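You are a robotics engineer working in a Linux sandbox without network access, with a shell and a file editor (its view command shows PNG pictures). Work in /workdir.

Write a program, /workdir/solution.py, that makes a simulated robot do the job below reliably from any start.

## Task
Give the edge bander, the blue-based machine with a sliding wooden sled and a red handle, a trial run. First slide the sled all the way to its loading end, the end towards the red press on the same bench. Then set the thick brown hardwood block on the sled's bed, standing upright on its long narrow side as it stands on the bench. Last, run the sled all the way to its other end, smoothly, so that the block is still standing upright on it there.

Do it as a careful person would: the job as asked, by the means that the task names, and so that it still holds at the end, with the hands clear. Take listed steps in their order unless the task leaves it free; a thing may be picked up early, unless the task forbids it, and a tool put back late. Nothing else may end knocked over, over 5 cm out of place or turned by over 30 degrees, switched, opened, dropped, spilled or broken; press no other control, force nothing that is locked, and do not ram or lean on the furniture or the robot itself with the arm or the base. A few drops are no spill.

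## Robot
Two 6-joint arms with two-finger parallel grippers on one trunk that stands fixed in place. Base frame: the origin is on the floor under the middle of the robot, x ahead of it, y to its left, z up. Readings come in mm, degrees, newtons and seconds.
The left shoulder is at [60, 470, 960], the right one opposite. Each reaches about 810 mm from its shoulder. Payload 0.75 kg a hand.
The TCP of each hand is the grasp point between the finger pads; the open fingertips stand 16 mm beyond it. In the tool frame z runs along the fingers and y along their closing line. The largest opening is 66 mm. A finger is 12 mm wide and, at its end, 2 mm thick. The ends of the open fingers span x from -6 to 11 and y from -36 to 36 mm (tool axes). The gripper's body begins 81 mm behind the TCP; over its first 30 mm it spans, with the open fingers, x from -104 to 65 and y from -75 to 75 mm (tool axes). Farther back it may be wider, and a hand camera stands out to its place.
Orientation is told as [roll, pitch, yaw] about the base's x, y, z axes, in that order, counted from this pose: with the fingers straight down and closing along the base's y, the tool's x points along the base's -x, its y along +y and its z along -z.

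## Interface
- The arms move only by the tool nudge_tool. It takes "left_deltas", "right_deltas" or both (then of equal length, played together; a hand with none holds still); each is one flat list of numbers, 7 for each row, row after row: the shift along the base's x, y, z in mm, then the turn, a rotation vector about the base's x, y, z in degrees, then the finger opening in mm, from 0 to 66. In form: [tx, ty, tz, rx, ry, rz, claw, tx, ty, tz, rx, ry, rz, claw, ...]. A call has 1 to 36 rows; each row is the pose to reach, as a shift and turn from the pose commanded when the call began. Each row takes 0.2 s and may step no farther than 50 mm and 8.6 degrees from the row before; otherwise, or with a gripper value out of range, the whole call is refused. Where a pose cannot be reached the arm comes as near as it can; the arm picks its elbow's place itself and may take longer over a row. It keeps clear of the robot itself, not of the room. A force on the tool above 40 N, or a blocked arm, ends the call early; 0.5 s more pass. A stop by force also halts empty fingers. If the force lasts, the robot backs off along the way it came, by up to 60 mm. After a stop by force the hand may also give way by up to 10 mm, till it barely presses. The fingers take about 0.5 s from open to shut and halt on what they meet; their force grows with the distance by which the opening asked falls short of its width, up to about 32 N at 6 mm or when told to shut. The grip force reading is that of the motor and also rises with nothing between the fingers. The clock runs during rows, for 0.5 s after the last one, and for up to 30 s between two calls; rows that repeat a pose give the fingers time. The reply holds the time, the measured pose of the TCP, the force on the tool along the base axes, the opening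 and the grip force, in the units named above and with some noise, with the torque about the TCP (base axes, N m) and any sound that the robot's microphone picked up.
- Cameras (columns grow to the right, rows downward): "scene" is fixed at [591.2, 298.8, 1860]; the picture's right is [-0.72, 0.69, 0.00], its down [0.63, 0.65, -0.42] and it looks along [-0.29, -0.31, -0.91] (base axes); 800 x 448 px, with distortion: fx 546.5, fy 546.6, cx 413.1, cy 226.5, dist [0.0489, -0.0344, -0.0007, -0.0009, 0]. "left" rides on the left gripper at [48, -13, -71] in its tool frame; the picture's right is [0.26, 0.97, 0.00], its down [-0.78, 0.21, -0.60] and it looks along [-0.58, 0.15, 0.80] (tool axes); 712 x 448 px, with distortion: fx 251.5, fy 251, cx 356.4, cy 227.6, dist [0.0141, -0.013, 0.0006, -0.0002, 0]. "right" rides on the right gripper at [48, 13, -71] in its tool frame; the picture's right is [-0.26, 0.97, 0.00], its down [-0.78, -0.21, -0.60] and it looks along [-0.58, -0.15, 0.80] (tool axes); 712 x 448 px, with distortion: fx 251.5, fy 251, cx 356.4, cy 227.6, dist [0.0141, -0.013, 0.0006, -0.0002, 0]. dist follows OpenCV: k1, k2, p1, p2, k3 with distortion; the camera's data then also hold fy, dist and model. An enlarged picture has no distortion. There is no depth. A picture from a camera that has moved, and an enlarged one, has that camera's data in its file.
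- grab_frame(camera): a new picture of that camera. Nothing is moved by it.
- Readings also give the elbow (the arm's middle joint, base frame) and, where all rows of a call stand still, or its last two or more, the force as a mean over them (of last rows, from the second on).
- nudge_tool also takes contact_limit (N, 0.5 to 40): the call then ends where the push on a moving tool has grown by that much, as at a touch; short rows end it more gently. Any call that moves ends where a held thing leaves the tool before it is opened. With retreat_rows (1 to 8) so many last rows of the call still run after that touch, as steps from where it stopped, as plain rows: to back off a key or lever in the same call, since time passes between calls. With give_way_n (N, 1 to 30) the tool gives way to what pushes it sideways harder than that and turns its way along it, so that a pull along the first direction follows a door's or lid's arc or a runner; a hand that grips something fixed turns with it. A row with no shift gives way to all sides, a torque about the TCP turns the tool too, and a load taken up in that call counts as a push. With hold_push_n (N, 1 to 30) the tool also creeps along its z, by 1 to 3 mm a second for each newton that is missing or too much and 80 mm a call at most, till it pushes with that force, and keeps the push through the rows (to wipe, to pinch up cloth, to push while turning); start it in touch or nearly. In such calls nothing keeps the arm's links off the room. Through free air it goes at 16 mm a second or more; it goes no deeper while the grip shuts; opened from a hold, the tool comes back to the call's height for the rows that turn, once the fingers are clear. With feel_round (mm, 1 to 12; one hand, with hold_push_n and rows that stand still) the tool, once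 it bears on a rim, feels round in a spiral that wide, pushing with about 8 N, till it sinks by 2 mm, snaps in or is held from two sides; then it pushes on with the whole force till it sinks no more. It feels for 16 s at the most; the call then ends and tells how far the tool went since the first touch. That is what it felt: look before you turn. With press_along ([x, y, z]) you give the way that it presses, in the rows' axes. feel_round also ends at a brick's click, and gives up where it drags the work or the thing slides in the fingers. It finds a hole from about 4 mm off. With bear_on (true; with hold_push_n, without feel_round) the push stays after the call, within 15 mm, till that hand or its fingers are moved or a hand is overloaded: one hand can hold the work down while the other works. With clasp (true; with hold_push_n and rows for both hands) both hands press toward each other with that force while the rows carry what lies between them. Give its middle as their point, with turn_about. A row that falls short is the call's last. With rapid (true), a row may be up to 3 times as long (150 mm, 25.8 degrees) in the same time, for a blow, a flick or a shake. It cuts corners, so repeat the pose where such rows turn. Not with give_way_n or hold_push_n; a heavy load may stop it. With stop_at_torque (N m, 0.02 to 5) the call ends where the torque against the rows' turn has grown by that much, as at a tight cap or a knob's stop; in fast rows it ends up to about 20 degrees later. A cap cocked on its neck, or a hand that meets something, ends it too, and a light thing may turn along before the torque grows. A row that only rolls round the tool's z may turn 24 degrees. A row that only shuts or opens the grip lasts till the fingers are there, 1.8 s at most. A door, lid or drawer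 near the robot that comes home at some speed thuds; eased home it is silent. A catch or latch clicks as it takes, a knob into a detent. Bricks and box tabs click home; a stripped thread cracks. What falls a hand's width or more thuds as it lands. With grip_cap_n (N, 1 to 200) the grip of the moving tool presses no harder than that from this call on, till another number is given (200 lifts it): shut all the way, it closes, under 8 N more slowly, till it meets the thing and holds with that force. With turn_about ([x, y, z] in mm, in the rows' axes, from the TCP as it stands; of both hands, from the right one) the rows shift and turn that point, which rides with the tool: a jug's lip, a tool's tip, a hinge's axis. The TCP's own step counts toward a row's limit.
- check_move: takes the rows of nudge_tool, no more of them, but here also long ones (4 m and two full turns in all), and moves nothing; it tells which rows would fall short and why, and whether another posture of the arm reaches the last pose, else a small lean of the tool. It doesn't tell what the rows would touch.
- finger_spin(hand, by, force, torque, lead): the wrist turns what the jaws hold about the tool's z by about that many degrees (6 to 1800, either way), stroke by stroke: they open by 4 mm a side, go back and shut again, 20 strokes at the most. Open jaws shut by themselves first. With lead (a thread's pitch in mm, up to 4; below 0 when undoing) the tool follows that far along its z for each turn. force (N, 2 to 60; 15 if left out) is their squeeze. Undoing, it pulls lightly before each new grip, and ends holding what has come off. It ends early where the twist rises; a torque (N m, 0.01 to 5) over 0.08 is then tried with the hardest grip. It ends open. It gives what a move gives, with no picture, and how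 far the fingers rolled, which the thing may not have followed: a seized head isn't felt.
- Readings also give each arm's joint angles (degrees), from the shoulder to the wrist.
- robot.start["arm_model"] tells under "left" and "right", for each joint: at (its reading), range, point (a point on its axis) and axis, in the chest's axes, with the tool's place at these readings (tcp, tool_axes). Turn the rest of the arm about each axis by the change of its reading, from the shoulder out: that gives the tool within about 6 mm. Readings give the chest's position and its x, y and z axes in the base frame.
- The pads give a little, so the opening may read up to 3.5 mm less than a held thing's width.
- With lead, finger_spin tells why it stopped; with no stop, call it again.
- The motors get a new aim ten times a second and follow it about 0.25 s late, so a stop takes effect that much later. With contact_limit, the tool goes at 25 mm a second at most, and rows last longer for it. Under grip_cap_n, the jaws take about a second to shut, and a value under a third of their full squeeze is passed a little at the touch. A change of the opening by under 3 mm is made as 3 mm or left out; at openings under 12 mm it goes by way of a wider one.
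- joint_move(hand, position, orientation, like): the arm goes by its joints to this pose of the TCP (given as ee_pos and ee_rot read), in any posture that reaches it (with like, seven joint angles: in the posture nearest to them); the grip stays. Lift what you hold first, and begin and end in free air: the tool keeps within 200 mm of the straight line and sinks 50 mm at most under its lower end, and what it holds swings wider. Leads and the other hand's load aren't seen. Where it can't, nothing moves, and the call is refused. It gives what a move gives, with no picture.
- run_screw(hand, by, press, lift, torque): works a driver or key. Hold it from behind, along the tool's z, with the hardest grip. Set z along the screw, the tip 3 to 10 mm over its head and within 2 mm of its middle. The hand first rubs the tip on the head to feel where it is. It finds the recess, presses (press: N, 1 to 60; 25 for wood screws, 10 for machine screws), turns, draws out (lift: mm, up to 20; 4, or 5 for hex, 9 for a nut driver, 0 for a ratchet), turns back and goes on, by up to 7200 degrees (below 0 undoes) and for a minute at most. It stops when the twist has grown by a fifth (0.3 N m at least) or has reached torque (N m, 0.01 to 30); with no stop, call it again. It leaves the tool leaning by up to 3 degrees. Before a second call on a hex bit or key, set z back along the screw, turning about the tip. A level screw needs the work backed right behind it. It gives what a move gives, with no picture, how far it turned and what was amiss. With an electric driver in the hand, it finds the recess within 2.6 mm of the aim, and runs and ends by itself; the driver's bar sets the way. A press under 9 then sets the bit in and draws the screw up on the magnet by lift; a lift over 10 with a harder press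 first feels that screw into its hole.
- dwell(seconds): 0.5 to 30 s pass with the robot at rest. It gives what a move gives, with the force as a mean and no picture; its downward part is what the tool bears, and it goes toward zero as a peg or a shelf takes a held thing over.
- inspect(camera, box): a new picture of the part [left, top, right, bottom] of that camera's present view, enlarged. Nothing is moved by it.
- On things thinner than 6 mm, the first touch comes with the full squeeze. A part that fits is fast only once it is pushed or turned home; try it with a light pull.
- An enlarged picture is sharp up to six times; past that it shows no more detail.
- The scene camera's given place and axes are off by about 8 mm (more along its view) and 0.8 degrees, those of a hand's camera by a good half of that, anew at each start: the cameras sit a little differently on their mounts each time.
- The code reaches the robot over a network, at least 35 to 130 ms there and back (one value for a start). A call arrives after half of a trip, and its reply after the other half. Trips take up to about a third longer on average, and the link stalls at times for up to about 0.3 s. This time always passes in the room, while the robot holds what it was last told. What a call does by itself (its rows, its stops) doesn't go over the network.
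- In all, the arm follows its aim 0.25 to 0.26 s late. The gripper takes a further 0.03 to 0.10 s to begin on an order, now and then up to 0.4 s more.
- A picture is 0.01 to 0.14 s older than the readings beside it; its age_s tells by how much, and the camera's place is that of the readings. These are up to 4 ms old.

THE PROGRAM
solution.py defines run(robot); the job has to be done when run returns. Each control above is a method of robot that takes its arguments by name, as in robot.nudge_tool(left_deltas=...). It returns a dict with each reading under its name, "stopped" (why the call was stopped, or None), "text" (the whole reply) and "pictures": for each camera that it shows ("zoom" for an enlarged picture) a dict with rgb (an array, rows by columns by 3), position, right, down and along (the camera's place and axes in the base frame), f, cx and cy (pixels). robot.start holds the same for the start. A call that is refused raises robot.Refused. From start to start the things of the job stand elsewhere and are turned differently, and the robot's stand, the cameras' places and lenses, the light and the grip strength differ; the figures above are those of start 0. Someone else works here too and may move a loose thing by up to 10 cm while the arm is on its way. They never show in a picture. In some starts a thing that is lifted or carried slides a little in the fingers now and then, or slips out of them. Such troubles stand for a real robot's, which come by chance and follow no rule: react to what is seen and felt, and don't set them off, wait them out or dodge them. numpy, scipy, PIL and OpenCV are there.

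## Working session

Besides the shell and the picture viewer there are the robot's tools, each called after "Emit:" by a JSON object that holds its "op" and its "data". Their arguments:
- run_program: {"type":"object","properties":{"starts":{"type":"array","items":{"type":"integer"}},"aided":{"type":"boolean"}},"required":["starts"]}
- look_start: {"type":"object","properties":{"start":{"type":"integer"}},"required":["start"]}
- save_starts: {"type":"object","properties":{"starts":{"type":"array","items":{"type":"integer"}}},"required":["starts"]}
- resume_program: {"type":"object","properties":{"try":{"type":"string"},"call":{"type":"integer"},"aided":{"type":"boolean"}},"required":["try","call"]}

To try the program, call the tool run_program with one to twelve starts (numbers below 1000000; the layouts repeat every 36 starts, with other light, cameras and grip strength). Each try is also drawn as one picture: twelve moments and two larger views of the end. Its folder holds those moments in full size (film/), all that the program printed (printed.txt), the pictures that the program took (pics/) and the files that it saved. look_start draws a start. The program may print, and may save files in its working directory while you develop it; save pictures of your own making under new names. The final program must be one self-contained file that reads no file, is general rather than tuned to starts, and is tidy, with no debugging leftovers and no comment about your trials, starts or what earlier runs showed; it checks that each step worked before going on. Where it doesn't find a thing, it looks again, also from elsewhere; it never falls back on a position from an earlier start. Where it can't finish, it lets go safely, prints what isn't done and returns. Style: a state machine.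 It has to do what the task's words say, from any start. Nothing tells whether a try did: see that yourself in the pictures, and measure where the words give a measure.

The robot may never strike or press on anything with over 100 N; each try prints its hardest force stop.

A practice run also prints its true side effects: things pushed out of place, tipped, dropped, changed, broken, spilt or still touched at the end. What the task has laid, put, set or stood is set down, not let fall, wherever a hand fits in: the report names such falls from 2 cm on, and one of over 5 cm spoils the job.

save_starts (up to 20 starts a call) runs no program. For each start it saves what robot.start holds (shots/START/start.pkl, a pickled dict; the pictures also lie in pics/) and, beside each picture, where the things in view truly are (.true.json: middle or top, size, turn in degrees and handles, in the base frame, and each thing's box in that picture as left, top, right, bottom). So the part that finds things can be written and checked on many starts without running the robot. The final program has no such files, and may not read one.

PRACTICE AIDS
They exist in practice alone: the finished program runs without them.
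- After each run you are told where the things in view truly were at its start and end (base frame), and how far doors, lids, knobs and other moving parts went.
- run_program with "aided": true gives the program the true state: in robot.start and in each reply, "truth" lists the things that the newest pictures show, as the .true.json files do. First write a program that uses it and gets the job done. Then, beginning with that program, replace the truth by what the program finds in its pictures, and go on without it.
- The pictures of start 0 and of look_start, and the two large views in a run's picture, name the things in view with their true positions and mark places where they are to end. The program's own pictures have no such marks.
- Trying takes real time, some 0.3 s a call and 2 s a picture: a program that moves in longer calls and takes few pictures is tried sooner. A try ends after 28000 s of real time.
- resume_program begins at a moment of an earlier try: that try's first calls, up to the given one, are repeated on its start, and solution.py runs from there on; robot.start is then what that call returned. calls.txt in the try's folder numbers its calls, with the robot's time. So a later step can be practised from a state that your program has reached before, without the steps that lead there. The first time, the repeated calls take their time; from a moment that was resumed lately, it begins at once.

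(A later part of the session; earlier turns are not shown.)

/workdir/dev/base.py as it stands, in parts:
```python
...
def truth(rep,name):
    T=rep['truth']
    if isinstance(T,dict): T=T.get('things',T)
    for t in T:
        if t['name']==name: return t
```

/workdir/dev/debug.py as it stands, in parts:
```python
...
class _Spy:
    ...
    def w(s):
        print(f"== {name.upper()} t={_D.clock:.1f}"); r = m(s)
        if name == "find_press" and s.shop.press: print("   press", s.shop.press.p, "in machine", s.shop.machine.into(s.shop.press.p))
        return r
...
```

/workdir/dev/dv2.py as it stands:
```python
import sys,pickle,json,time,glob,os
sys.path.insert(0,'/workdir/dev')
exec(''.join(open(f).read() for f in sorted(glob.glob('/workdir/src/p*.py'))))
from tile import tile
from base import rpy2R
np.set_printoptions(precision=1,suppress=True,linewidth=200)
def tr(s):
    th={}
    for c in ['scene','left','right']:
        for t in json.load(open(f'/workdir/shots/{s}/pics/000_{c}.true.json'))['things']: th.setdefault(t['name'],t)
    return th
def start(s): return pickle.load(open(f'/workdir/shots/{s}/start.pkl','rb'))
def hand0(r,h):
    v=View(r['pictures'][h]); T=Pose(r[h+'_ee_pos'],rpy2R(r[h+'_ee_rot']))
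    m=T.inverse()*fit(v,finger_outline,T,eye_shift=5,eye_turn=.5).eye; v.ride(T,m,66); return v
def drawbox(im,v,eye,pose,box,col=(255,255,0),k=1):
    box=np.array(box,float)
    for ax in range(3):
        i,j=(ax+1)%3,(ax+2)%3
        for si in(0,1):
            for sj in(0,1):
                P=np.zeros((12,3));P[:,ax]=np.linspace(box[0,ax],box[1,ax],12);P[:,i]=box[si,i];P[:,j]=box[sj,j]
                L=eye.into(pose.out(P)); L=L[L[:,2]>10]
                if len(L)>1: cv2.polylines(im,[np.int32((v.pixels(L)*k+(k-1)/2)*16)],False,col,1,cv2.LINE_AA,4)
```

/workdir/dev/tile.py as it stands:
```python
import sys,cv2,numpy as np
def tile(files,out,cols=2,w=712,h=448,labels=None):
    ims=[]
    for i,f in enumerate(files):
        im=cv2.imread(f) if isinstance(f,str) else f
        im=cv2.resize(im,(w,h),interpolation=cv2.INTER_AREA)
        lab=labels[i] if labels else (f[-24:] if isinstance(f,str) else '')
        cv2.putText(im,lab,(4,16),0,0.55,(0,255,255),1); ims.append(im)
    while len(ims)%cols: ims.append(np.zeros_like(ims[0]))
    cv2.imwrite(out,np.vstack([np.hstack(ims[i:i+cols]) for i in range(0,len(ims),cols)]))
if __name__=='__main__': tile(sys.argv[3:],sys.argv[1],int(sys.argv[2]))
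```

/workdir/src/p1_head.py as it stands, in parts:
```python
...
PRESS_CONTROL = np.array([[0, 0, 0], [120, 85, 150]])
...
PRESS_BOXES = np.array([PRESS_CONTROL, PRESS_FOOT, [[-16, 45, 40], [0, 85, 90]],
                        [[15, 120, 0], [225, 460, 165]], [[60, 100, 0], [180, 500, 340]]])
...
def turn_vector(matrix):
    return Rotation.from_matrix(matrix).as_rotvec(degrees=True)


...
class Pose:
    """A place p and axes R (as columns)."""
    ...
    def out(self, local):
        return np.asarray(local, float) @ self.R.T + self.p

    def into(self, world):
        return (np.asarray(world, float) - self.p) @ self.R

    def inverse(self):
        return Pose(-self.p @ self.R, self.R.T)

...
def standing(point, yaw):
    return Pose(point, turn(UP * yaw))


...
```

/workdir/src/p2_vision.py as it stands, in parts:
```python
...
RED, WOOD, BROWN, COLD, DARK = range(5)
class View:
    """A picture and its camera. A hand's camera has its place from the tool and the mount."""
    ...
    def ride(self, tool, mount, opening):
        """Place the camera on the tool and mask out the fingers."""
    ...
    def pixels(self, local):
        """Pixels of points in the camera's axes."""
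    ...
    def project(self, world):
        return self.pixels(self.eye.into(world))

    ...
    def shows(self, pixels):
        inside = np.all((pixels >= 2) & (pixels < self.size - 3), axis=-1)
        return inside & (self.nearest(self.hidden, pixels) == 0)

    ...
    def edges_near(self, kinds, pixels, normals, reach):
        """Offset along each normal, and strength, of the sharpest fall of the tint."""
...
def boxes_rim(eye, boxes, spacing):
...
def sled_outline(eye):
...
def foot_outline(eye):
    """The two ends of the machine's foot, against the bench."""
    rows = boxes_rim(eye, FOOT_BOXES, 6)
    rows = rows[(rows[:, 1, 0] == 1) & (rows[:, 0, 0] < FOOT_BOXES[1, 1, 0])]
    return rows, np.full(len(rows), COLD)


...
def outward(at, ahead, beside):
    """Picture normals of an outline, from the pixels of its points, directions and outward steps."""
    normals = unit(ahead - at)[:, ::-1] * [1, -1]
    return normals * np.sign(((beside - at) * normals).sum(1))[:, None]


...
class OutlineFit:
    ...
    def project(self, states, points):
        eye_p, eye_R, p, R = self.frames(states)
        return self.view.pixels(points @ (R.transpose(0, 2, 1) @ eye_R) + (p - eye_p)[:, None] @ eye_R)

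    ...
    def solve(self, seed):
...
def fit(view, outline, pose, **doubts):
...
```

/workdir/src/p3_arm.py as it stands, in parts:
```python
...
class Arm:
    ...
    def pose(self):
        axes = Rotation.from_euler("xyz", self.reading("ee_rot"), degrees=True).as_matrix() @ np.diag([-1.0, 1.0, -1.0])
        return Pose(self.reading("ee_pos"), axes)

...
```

View /workdir/dev/t.png

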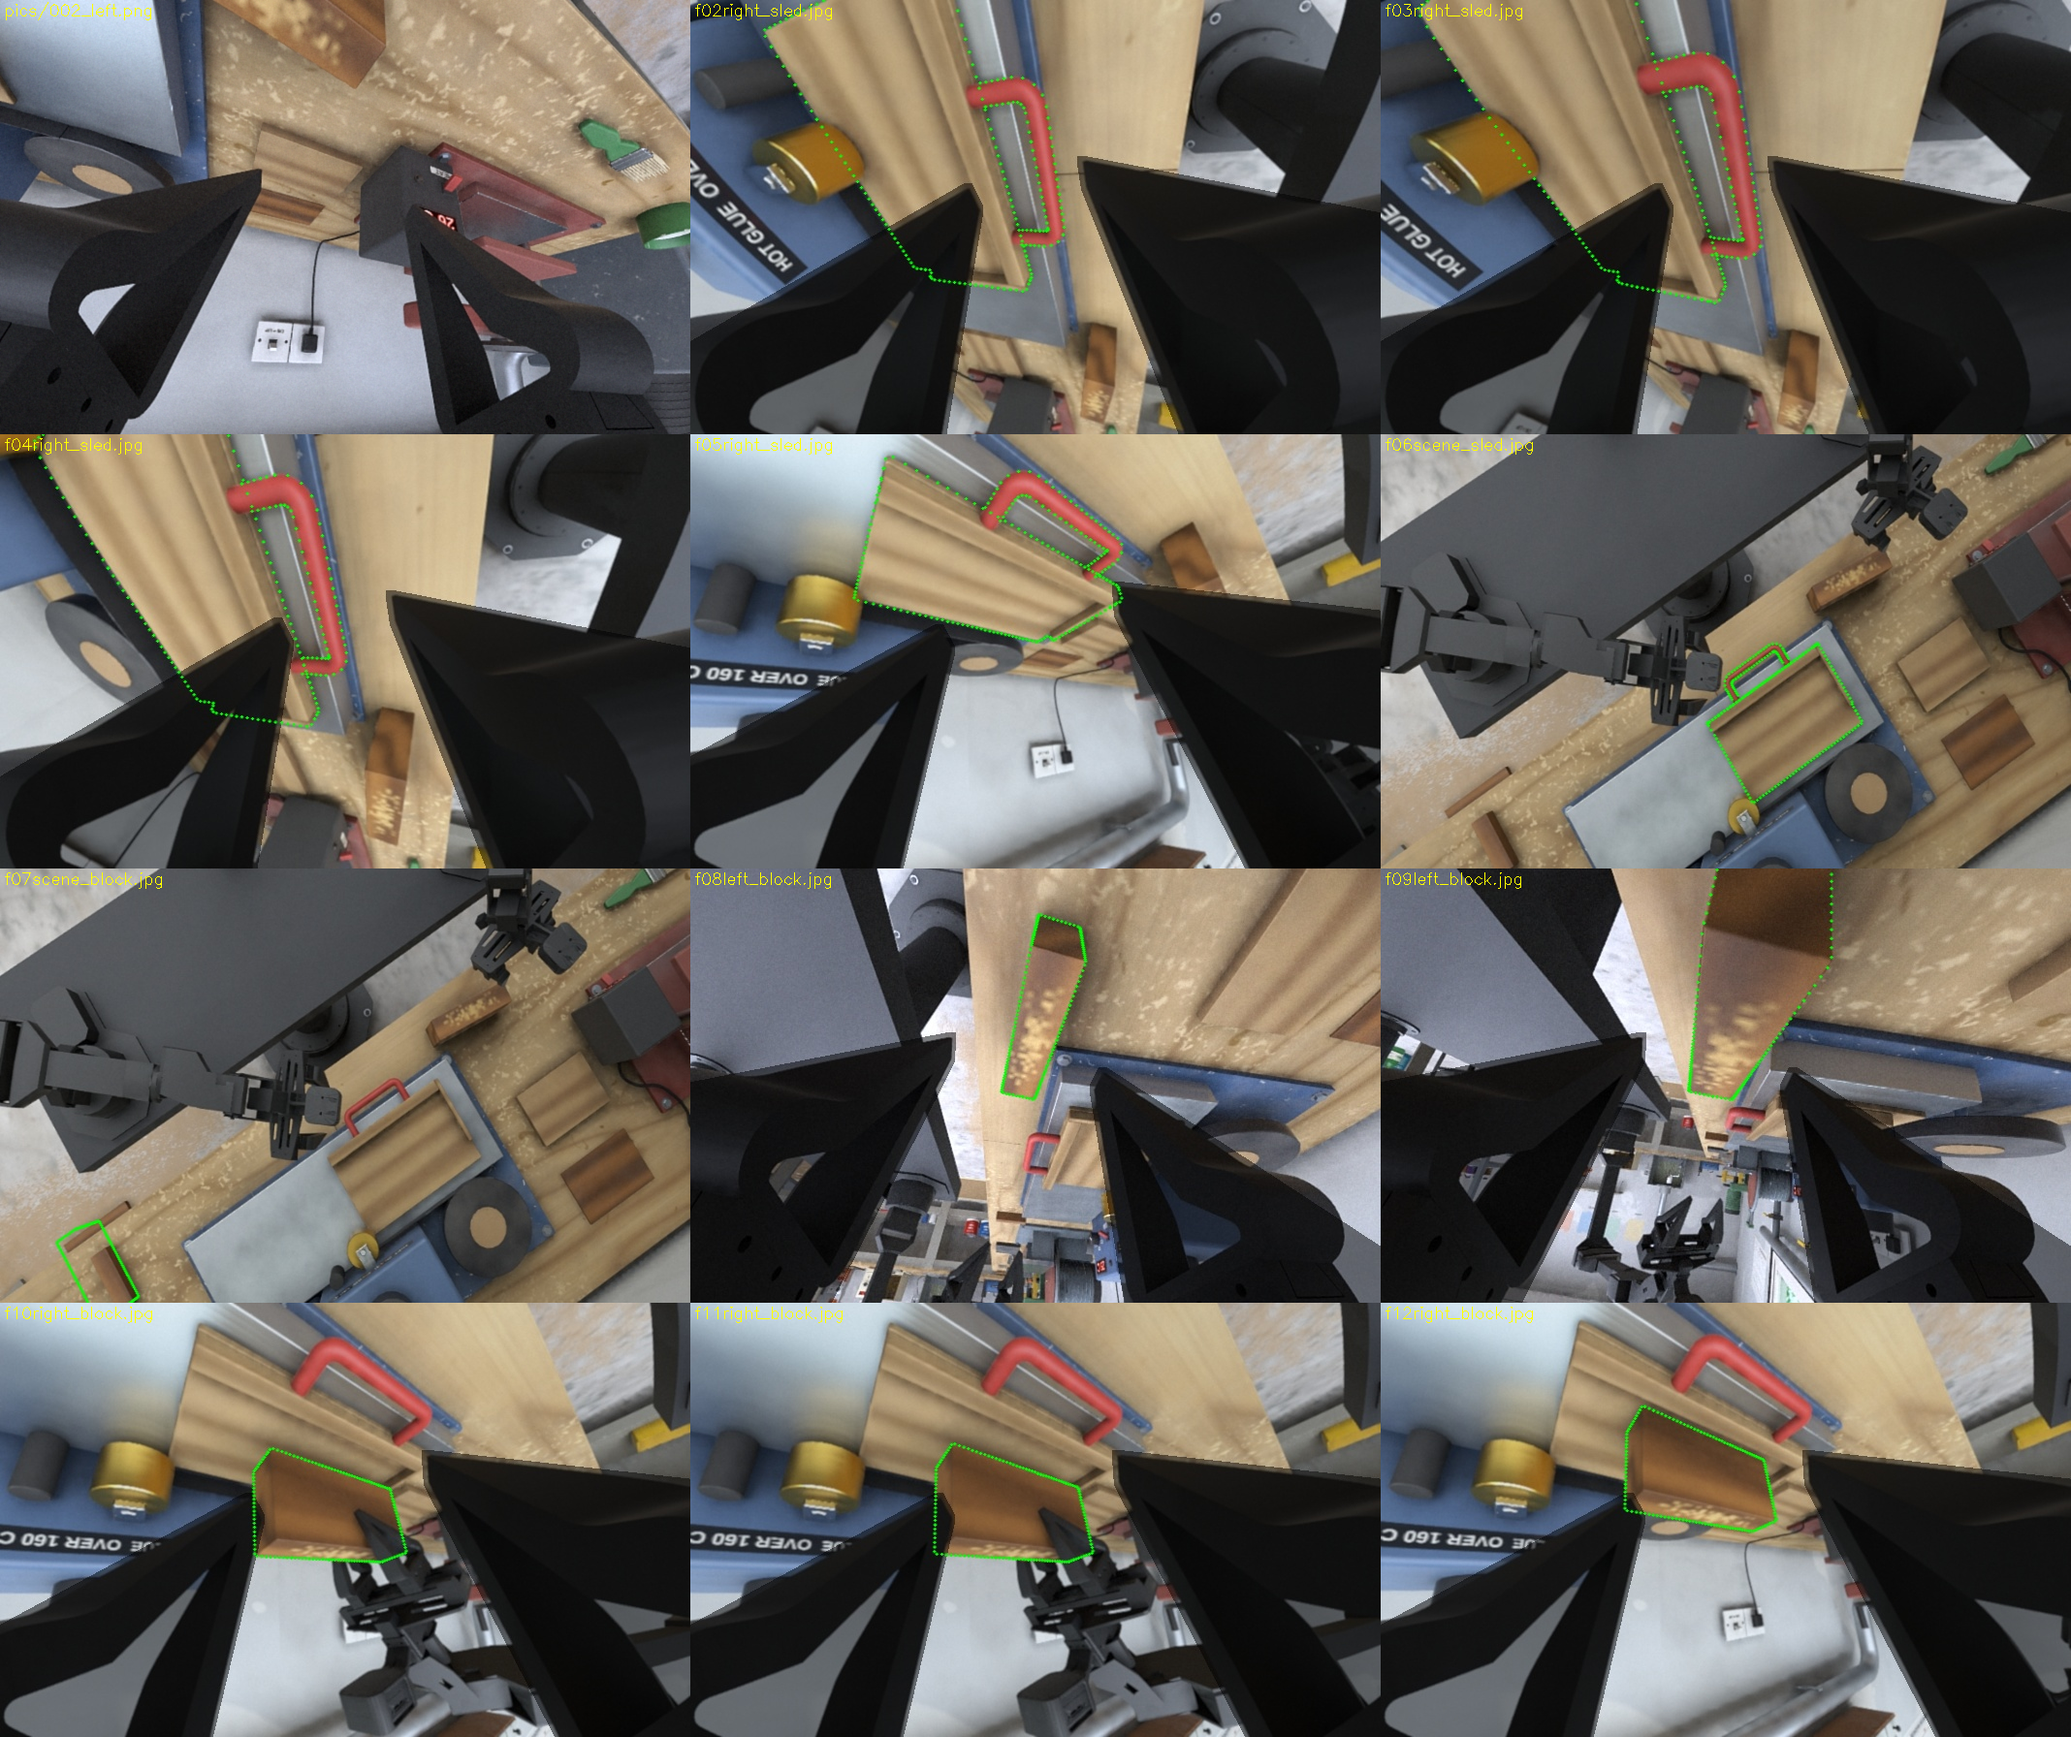

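```bash
cd /workdir/dev; export OMP_NUM_THREADS=1; cat >> dv2.py <<'E'
def load(f):
    d=pickle.load(open(f,'rb')); v=View(d['pic']); c=d['cam']
    if c!='scene':
        told,m=[Pose(*x) for x in d['mounts'][c]]; v.ride(v.eye*told.inverse(),m,d['widths'][c])
    v.truth=d['truth']; v.shop={k:Pose(*x) for k,x in d['shop'].items()}
    if 'bander sled' in v.truth: v.S=Pose(v.truth['bander sled']['handles'][0])
    if 'hardwood block' in v.truth: b=v.truth['hardwood block']; v.B=standing(b['centre'],b['yaw'])
    return v
def dots(im,v,eye,pose,outline,k=1,col=(0,255,0)):
    for u in v.pixels(eye.into(pose.out(outline(pose.into(eye.p))[0][:,0]))): cv2.circle(im,(int((u[0]*k+(k-1)/2)*4),int((u[1]*k+(k-1)/2)*4)),5,col,-1,cv2.LINE_AA,2)
def big(v,k): return cv2.resize(v.rgb[:,:,::-1],None,fx=k,fy=k,interpolation=cv2.INTER_CUBIC).copy()
E
cat > dbg2.py <<'E'
from dv2 import *
ims=[]
v=load('../runs/007_start10/v05right.pkl'); w=load('../runs/007_start10/v12right.pkl')
f=fit(v,sled_outline,v.S,eye_turn=3.5,eye_shift=8); print('sled eye',f.eye.p-v.eye.p,turn_vector(f.eye.R@v.eye.R.T),f.quality)
g=fit(w,block_outline,w.B,eye_turn=3.5,eye_shift=8); print('block eye',g.eye.p-v.eye.p,turn_vector(g.eye.R@v.eye.R.T),g.quality)
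for u,e in ((v,f.eye),(w,f.eye),(v,g.eye),(w,g.eye)):
    im=big(u,3); dots(im,u,e,v.S,sled_outline,3)
    if u is w: dots(im,u,e,w.B,block_outline,3,(255,255,0))
    ims.append(im[0:800,400:1500])
tile(ims,'t.png',2,1100,800)
E
python3 dbg2.py
```

```text
sled eye [ 6.7 -5.4  1. ] [-1.9  0.2  2.8] 0.8177083333333334
block eye [ 1.3 -9.9  6.8] [-1.4 -0.7  2.7] 0.8805970149253731
```

View /workdir/dev/t.png

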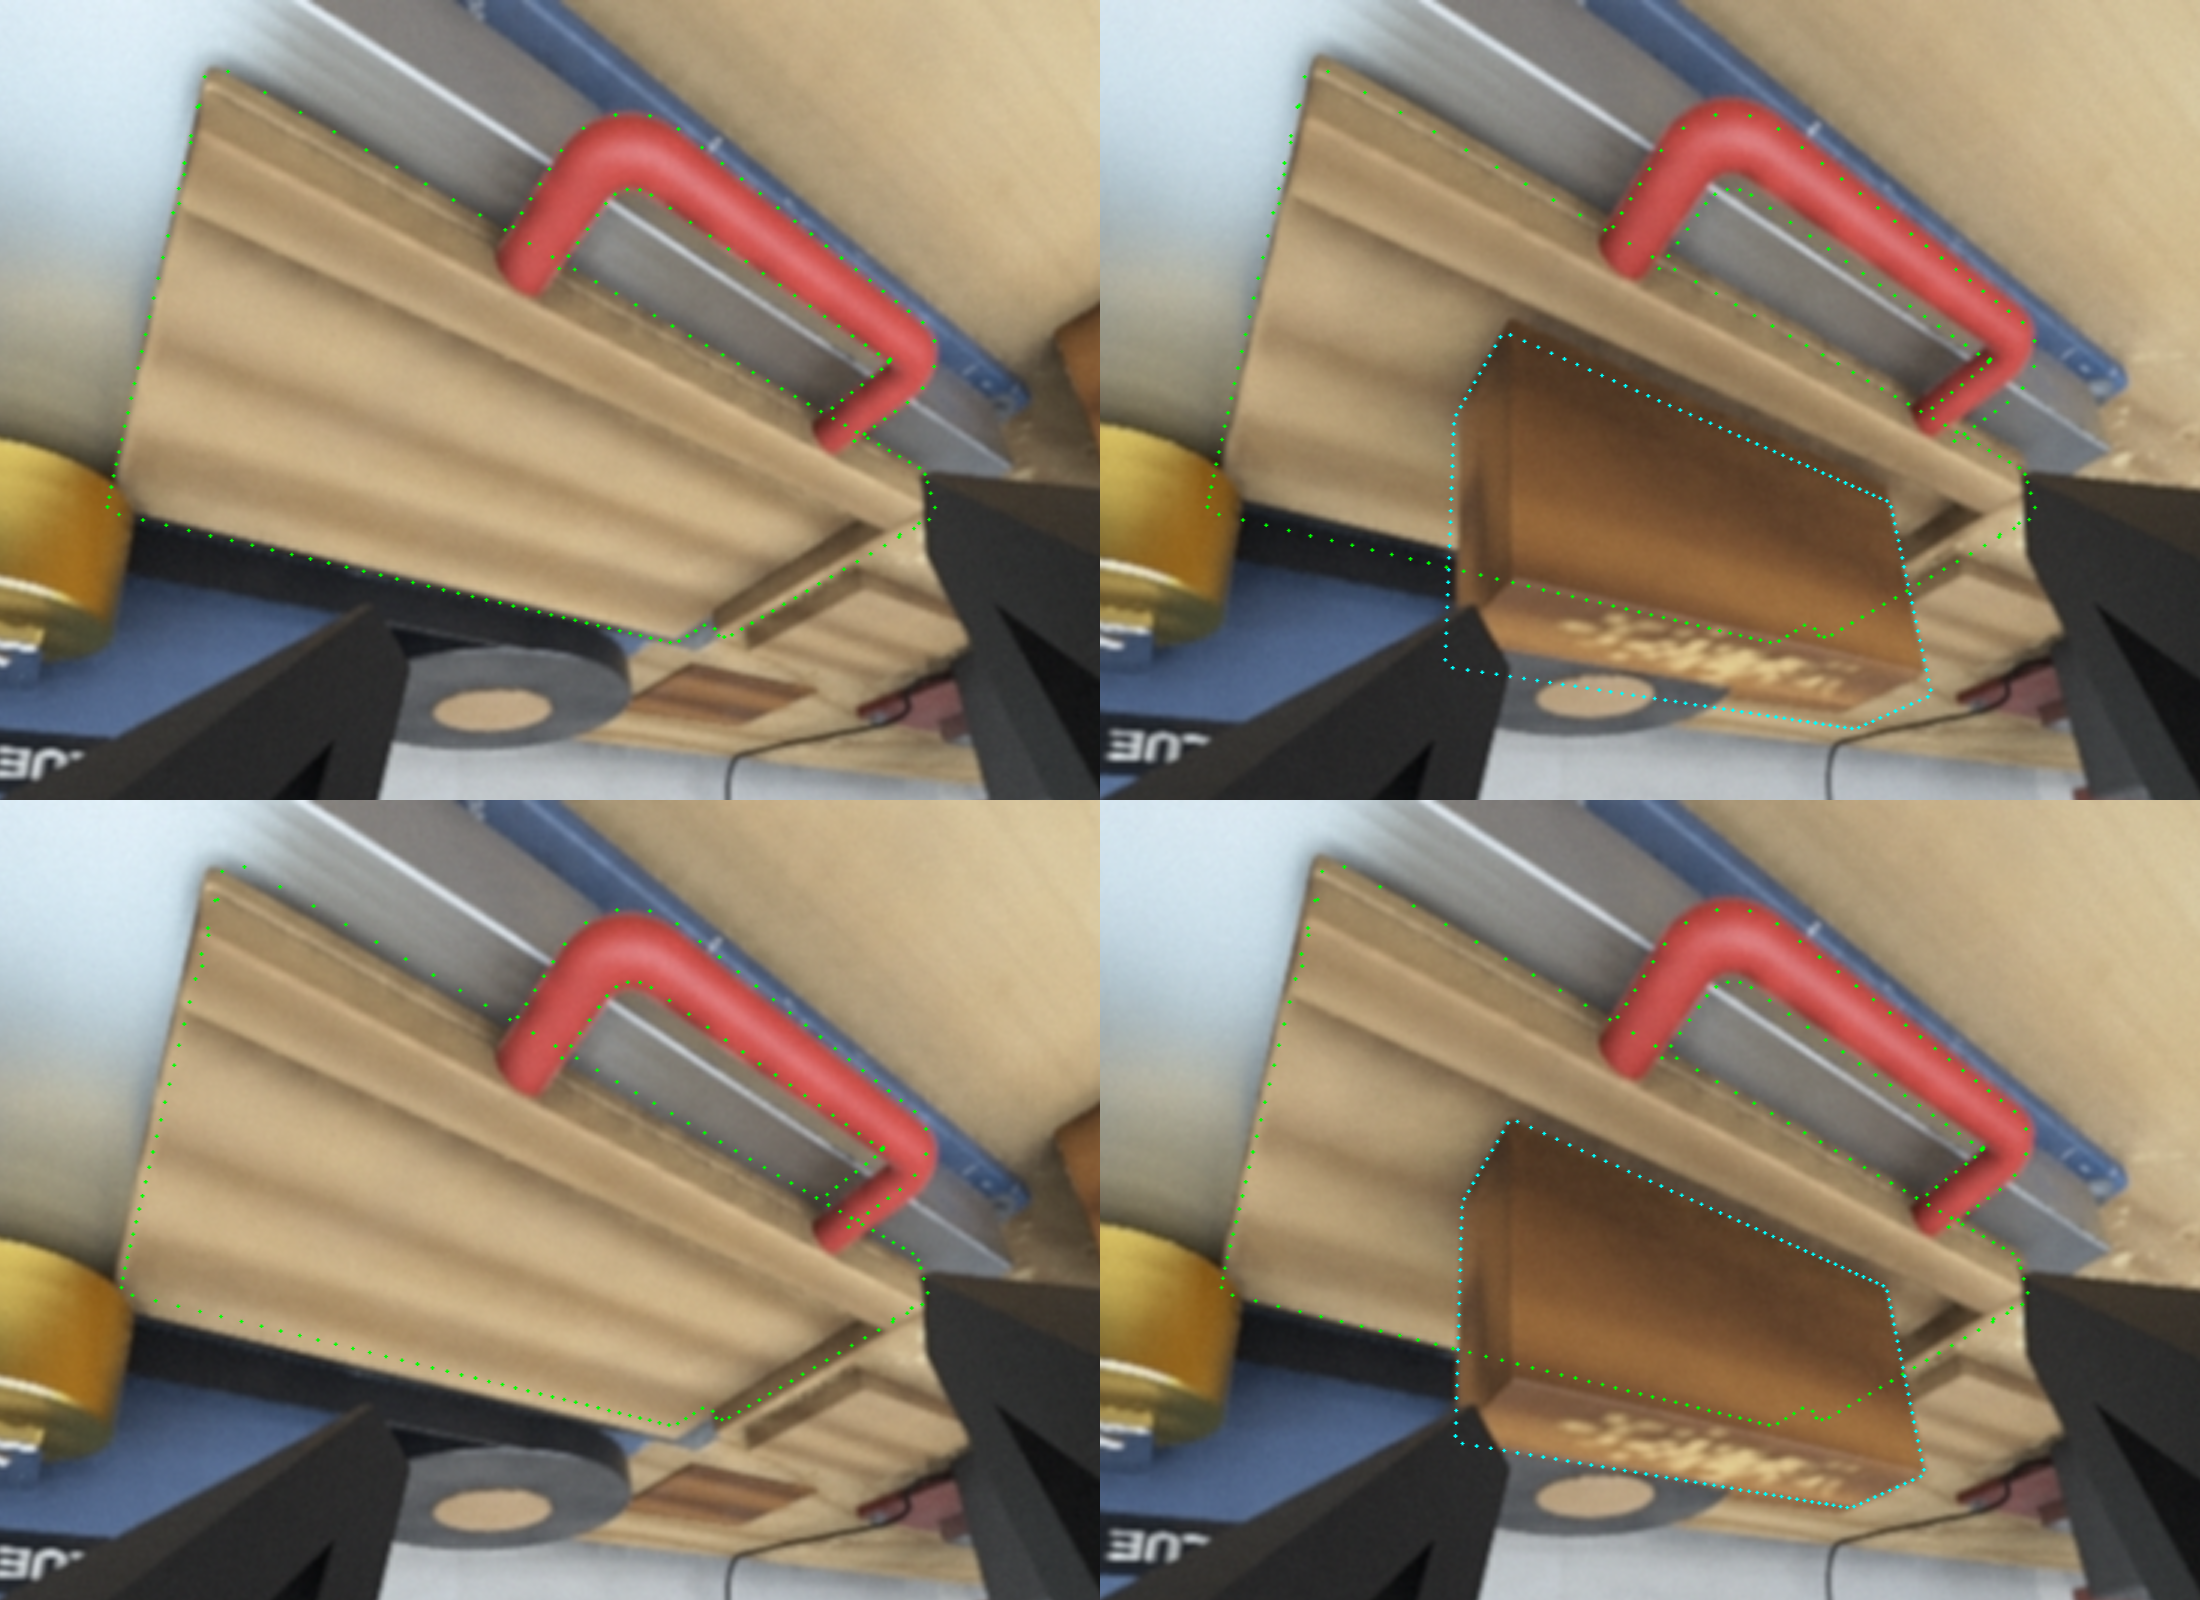

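```bash
cd /workdir/dev; export OMP_NUM_THREADS=1; cat > cal7.py <<'E'
from dv2 import *
ims=[]
for s in (5,9,18,25,27,10):
    r=start(s); th=tr(s); v=View(r['pictures']['scene']); H=np.array(th['bander sled']['handles'][0]); B=th['hardwood block']
    eye=fit(v,sled_outline,Pose(H),eye_shift=8,eye_turn=.8).eye
    k=3; im=big(v,k); P=Pose(H+[92,570,-66])
    for b in PRESS_BOXES: drawbox(im,v,eye,P,b,(0,255,255) if b[1,2]==150 else (255,200,0),k)
    c=v.pixels(eye.into(P.out([60,110,70])))*k
    ims.append(cv2.getRectSubPix(im,(700,600),(float(c[0]),float(c[1]))))
    print(s,[ (n,np.array(t['centre'])-P.p) for n,t in th.items() if 'press' in n])
tile(ims,'t.png',3,700,600)
E
python3 cal7.py
```

```text
5 []
9 []
18 []
25 [('press heater switch', array([-12.,  65.,  65.]))]
27 []
10 []
```

View /workdir/dev/t.png

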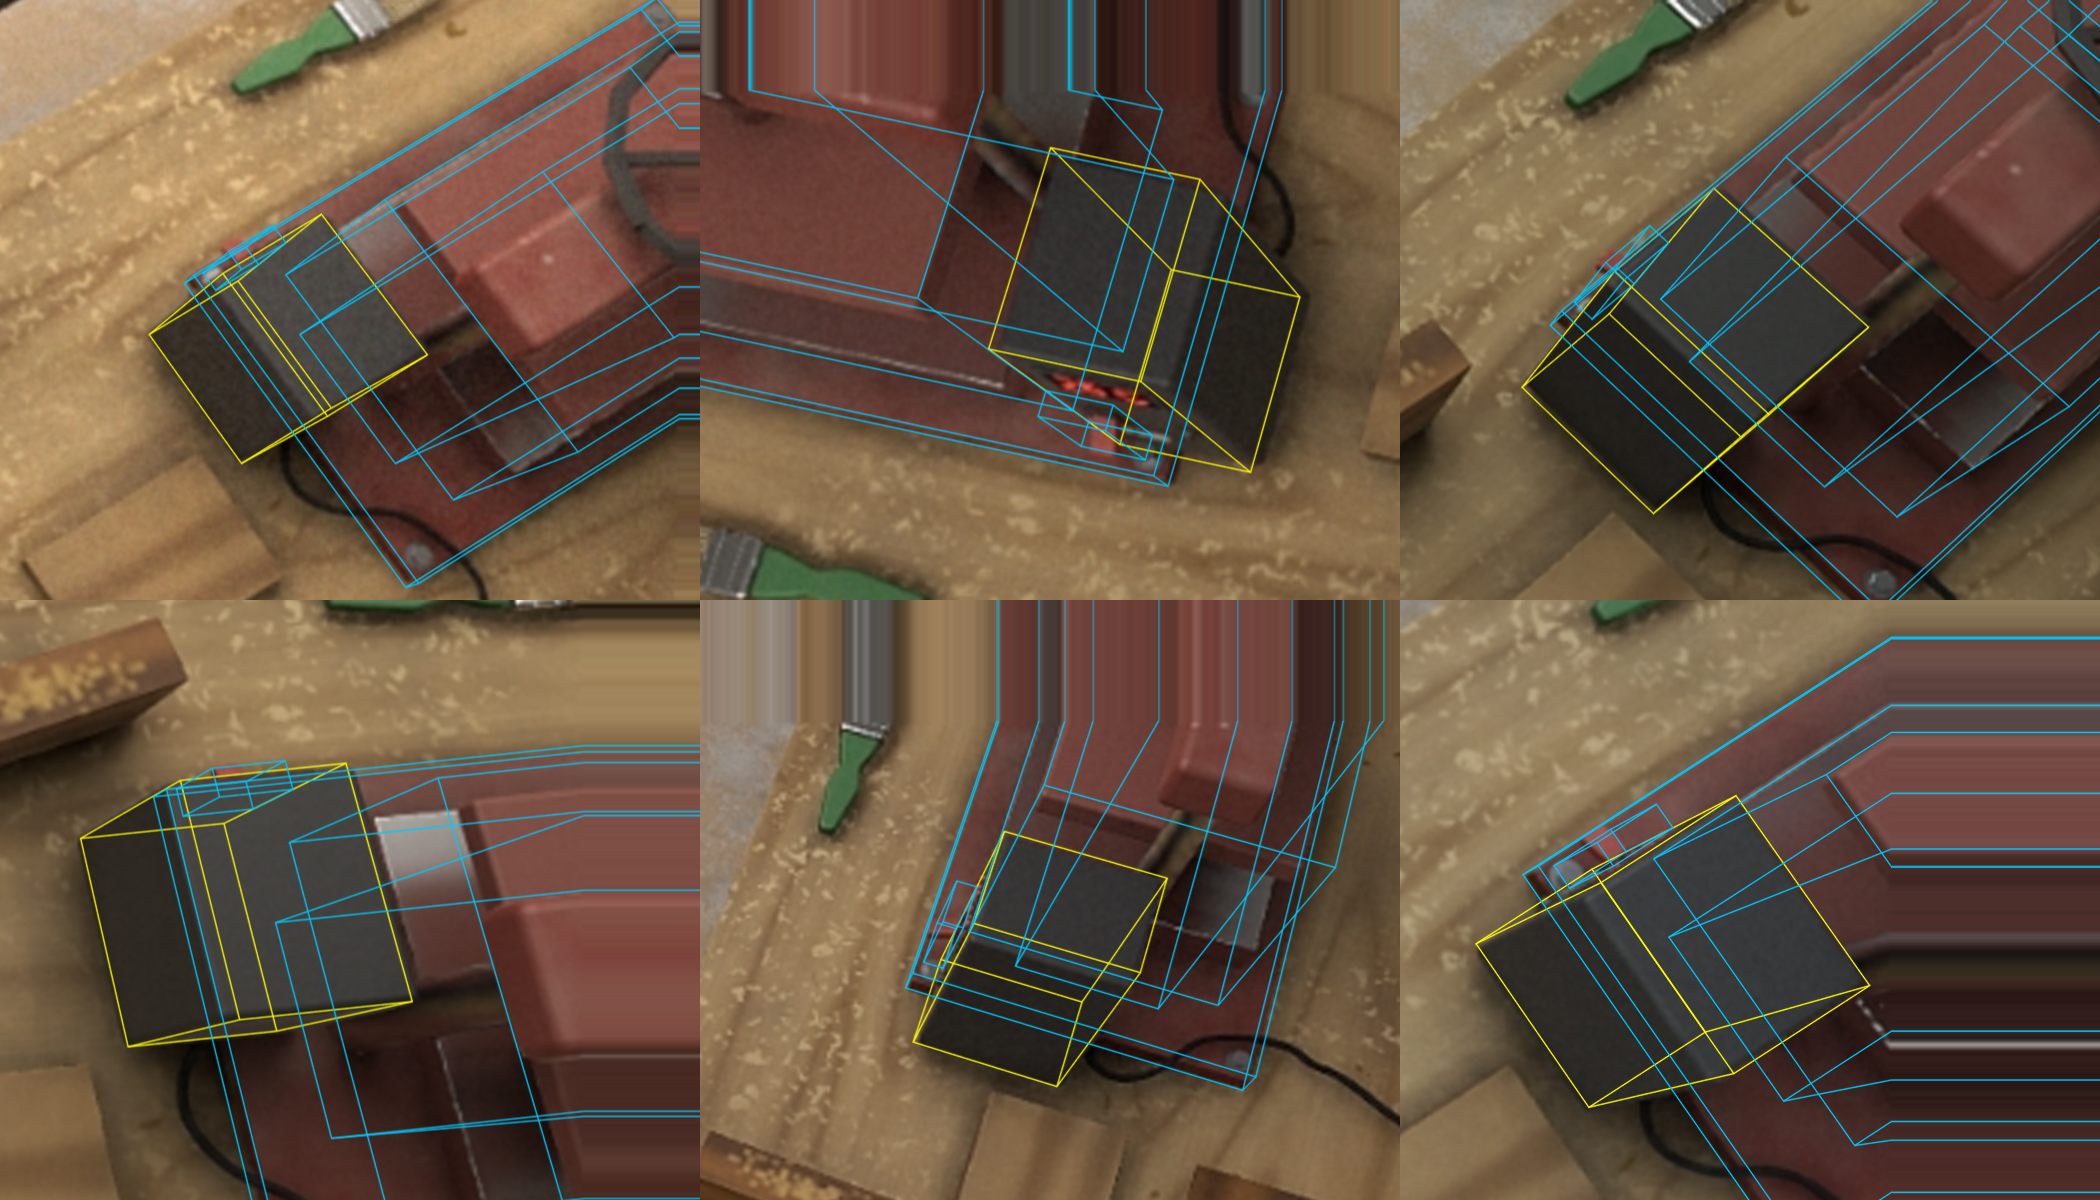

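```bash
cd /workdir/dev; export OMP_NUM_THREADS=1; cat > cal8.py <<'E'
from dv2 import *
def both(H):
    def o(eye):
        a,k=sled_outline(eye); b,l=foot_outline(eye-[0,120,0]); b=b.copy(); b[:,0]+=[0,120,0]
        return np.concatenate([a,b]),np.r_[k,l]
    return o
V=[]
for s in (5,9,18,25,27,10,26,12,15,19,21):
    r=start(s); th=tr(s); v=View(r['pictures']['scene']); H=np.array(th['bander sled']['handles'][0])
    v.eye=fit(v,both(H),Pose(H),eye_shift=8,eye_turn=.8).eye; V.append((v,Pose(H+[92,570,-66])))
box=np.array(PRESS_CONTROL,float)
for it,reach in enumerate((6,5,4,3,3)):
    A=[];b=[]
    for v,P in V:
        rows=boxes_rim(P.into(v.eye.p),[box],5); pts=rows[:,0]
        at=v.project(P.out(pts)); n=outward(at,v.project(P.out(pts+rows[:,1])),v.project(P.out(pts+rows[:,2]))); ok=v.shows(at)
        off,st=v.edges_near(np.full(len(at),COLD),at,n,reach); g=ok&(st>.4)
        J=[]
        for i,k in ((0,0),(0,1),(1,0),(1,1),(1,2)):
            d=np.zeros_like(pts); d[np.abs(pts[:,k]-box[i,k])<1e-6,k]=1
            J.append(((v.project(P.out(pts+d))-at)*n).sum(1))
        A.append(np.array(J).T[g]); b.append(off[g])
    A=np.vstack(A);b=np.concatenate(b); x=np.zeros(5)
    for _ in range(8):
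        w=1/(1+((b-A@x)/1.)**2); x=np.linalg.solve(A.T@(A*w[:,None]),A.T@(w*b))
    for (i,k),d in zip(((0,0),(0,1),(1,0),(1,1),(1,2)),x): box[i,k]+=d
    print(box.ravel(),len(b),np.median(abs(b-A@x)))
E
python3 cal8.py
```

```text
[  1.    1.7   0.  120.4  89.8 147.7] 1388 0.5469572316140282
[  1.1   1.7   0.  120.4  89.9 147.6] 1349 0.5346544304823545
[  1.1   1.6   0.  120.4  90.  147.5] 1320 0.5083127520188028
[  1.    1.6   0.  120.4  90.1 147.3] 1272 0.4949208744831787
[  1.    1.5   0.  120.4  90.1 147.4] 1270 0.4846295945638147
```

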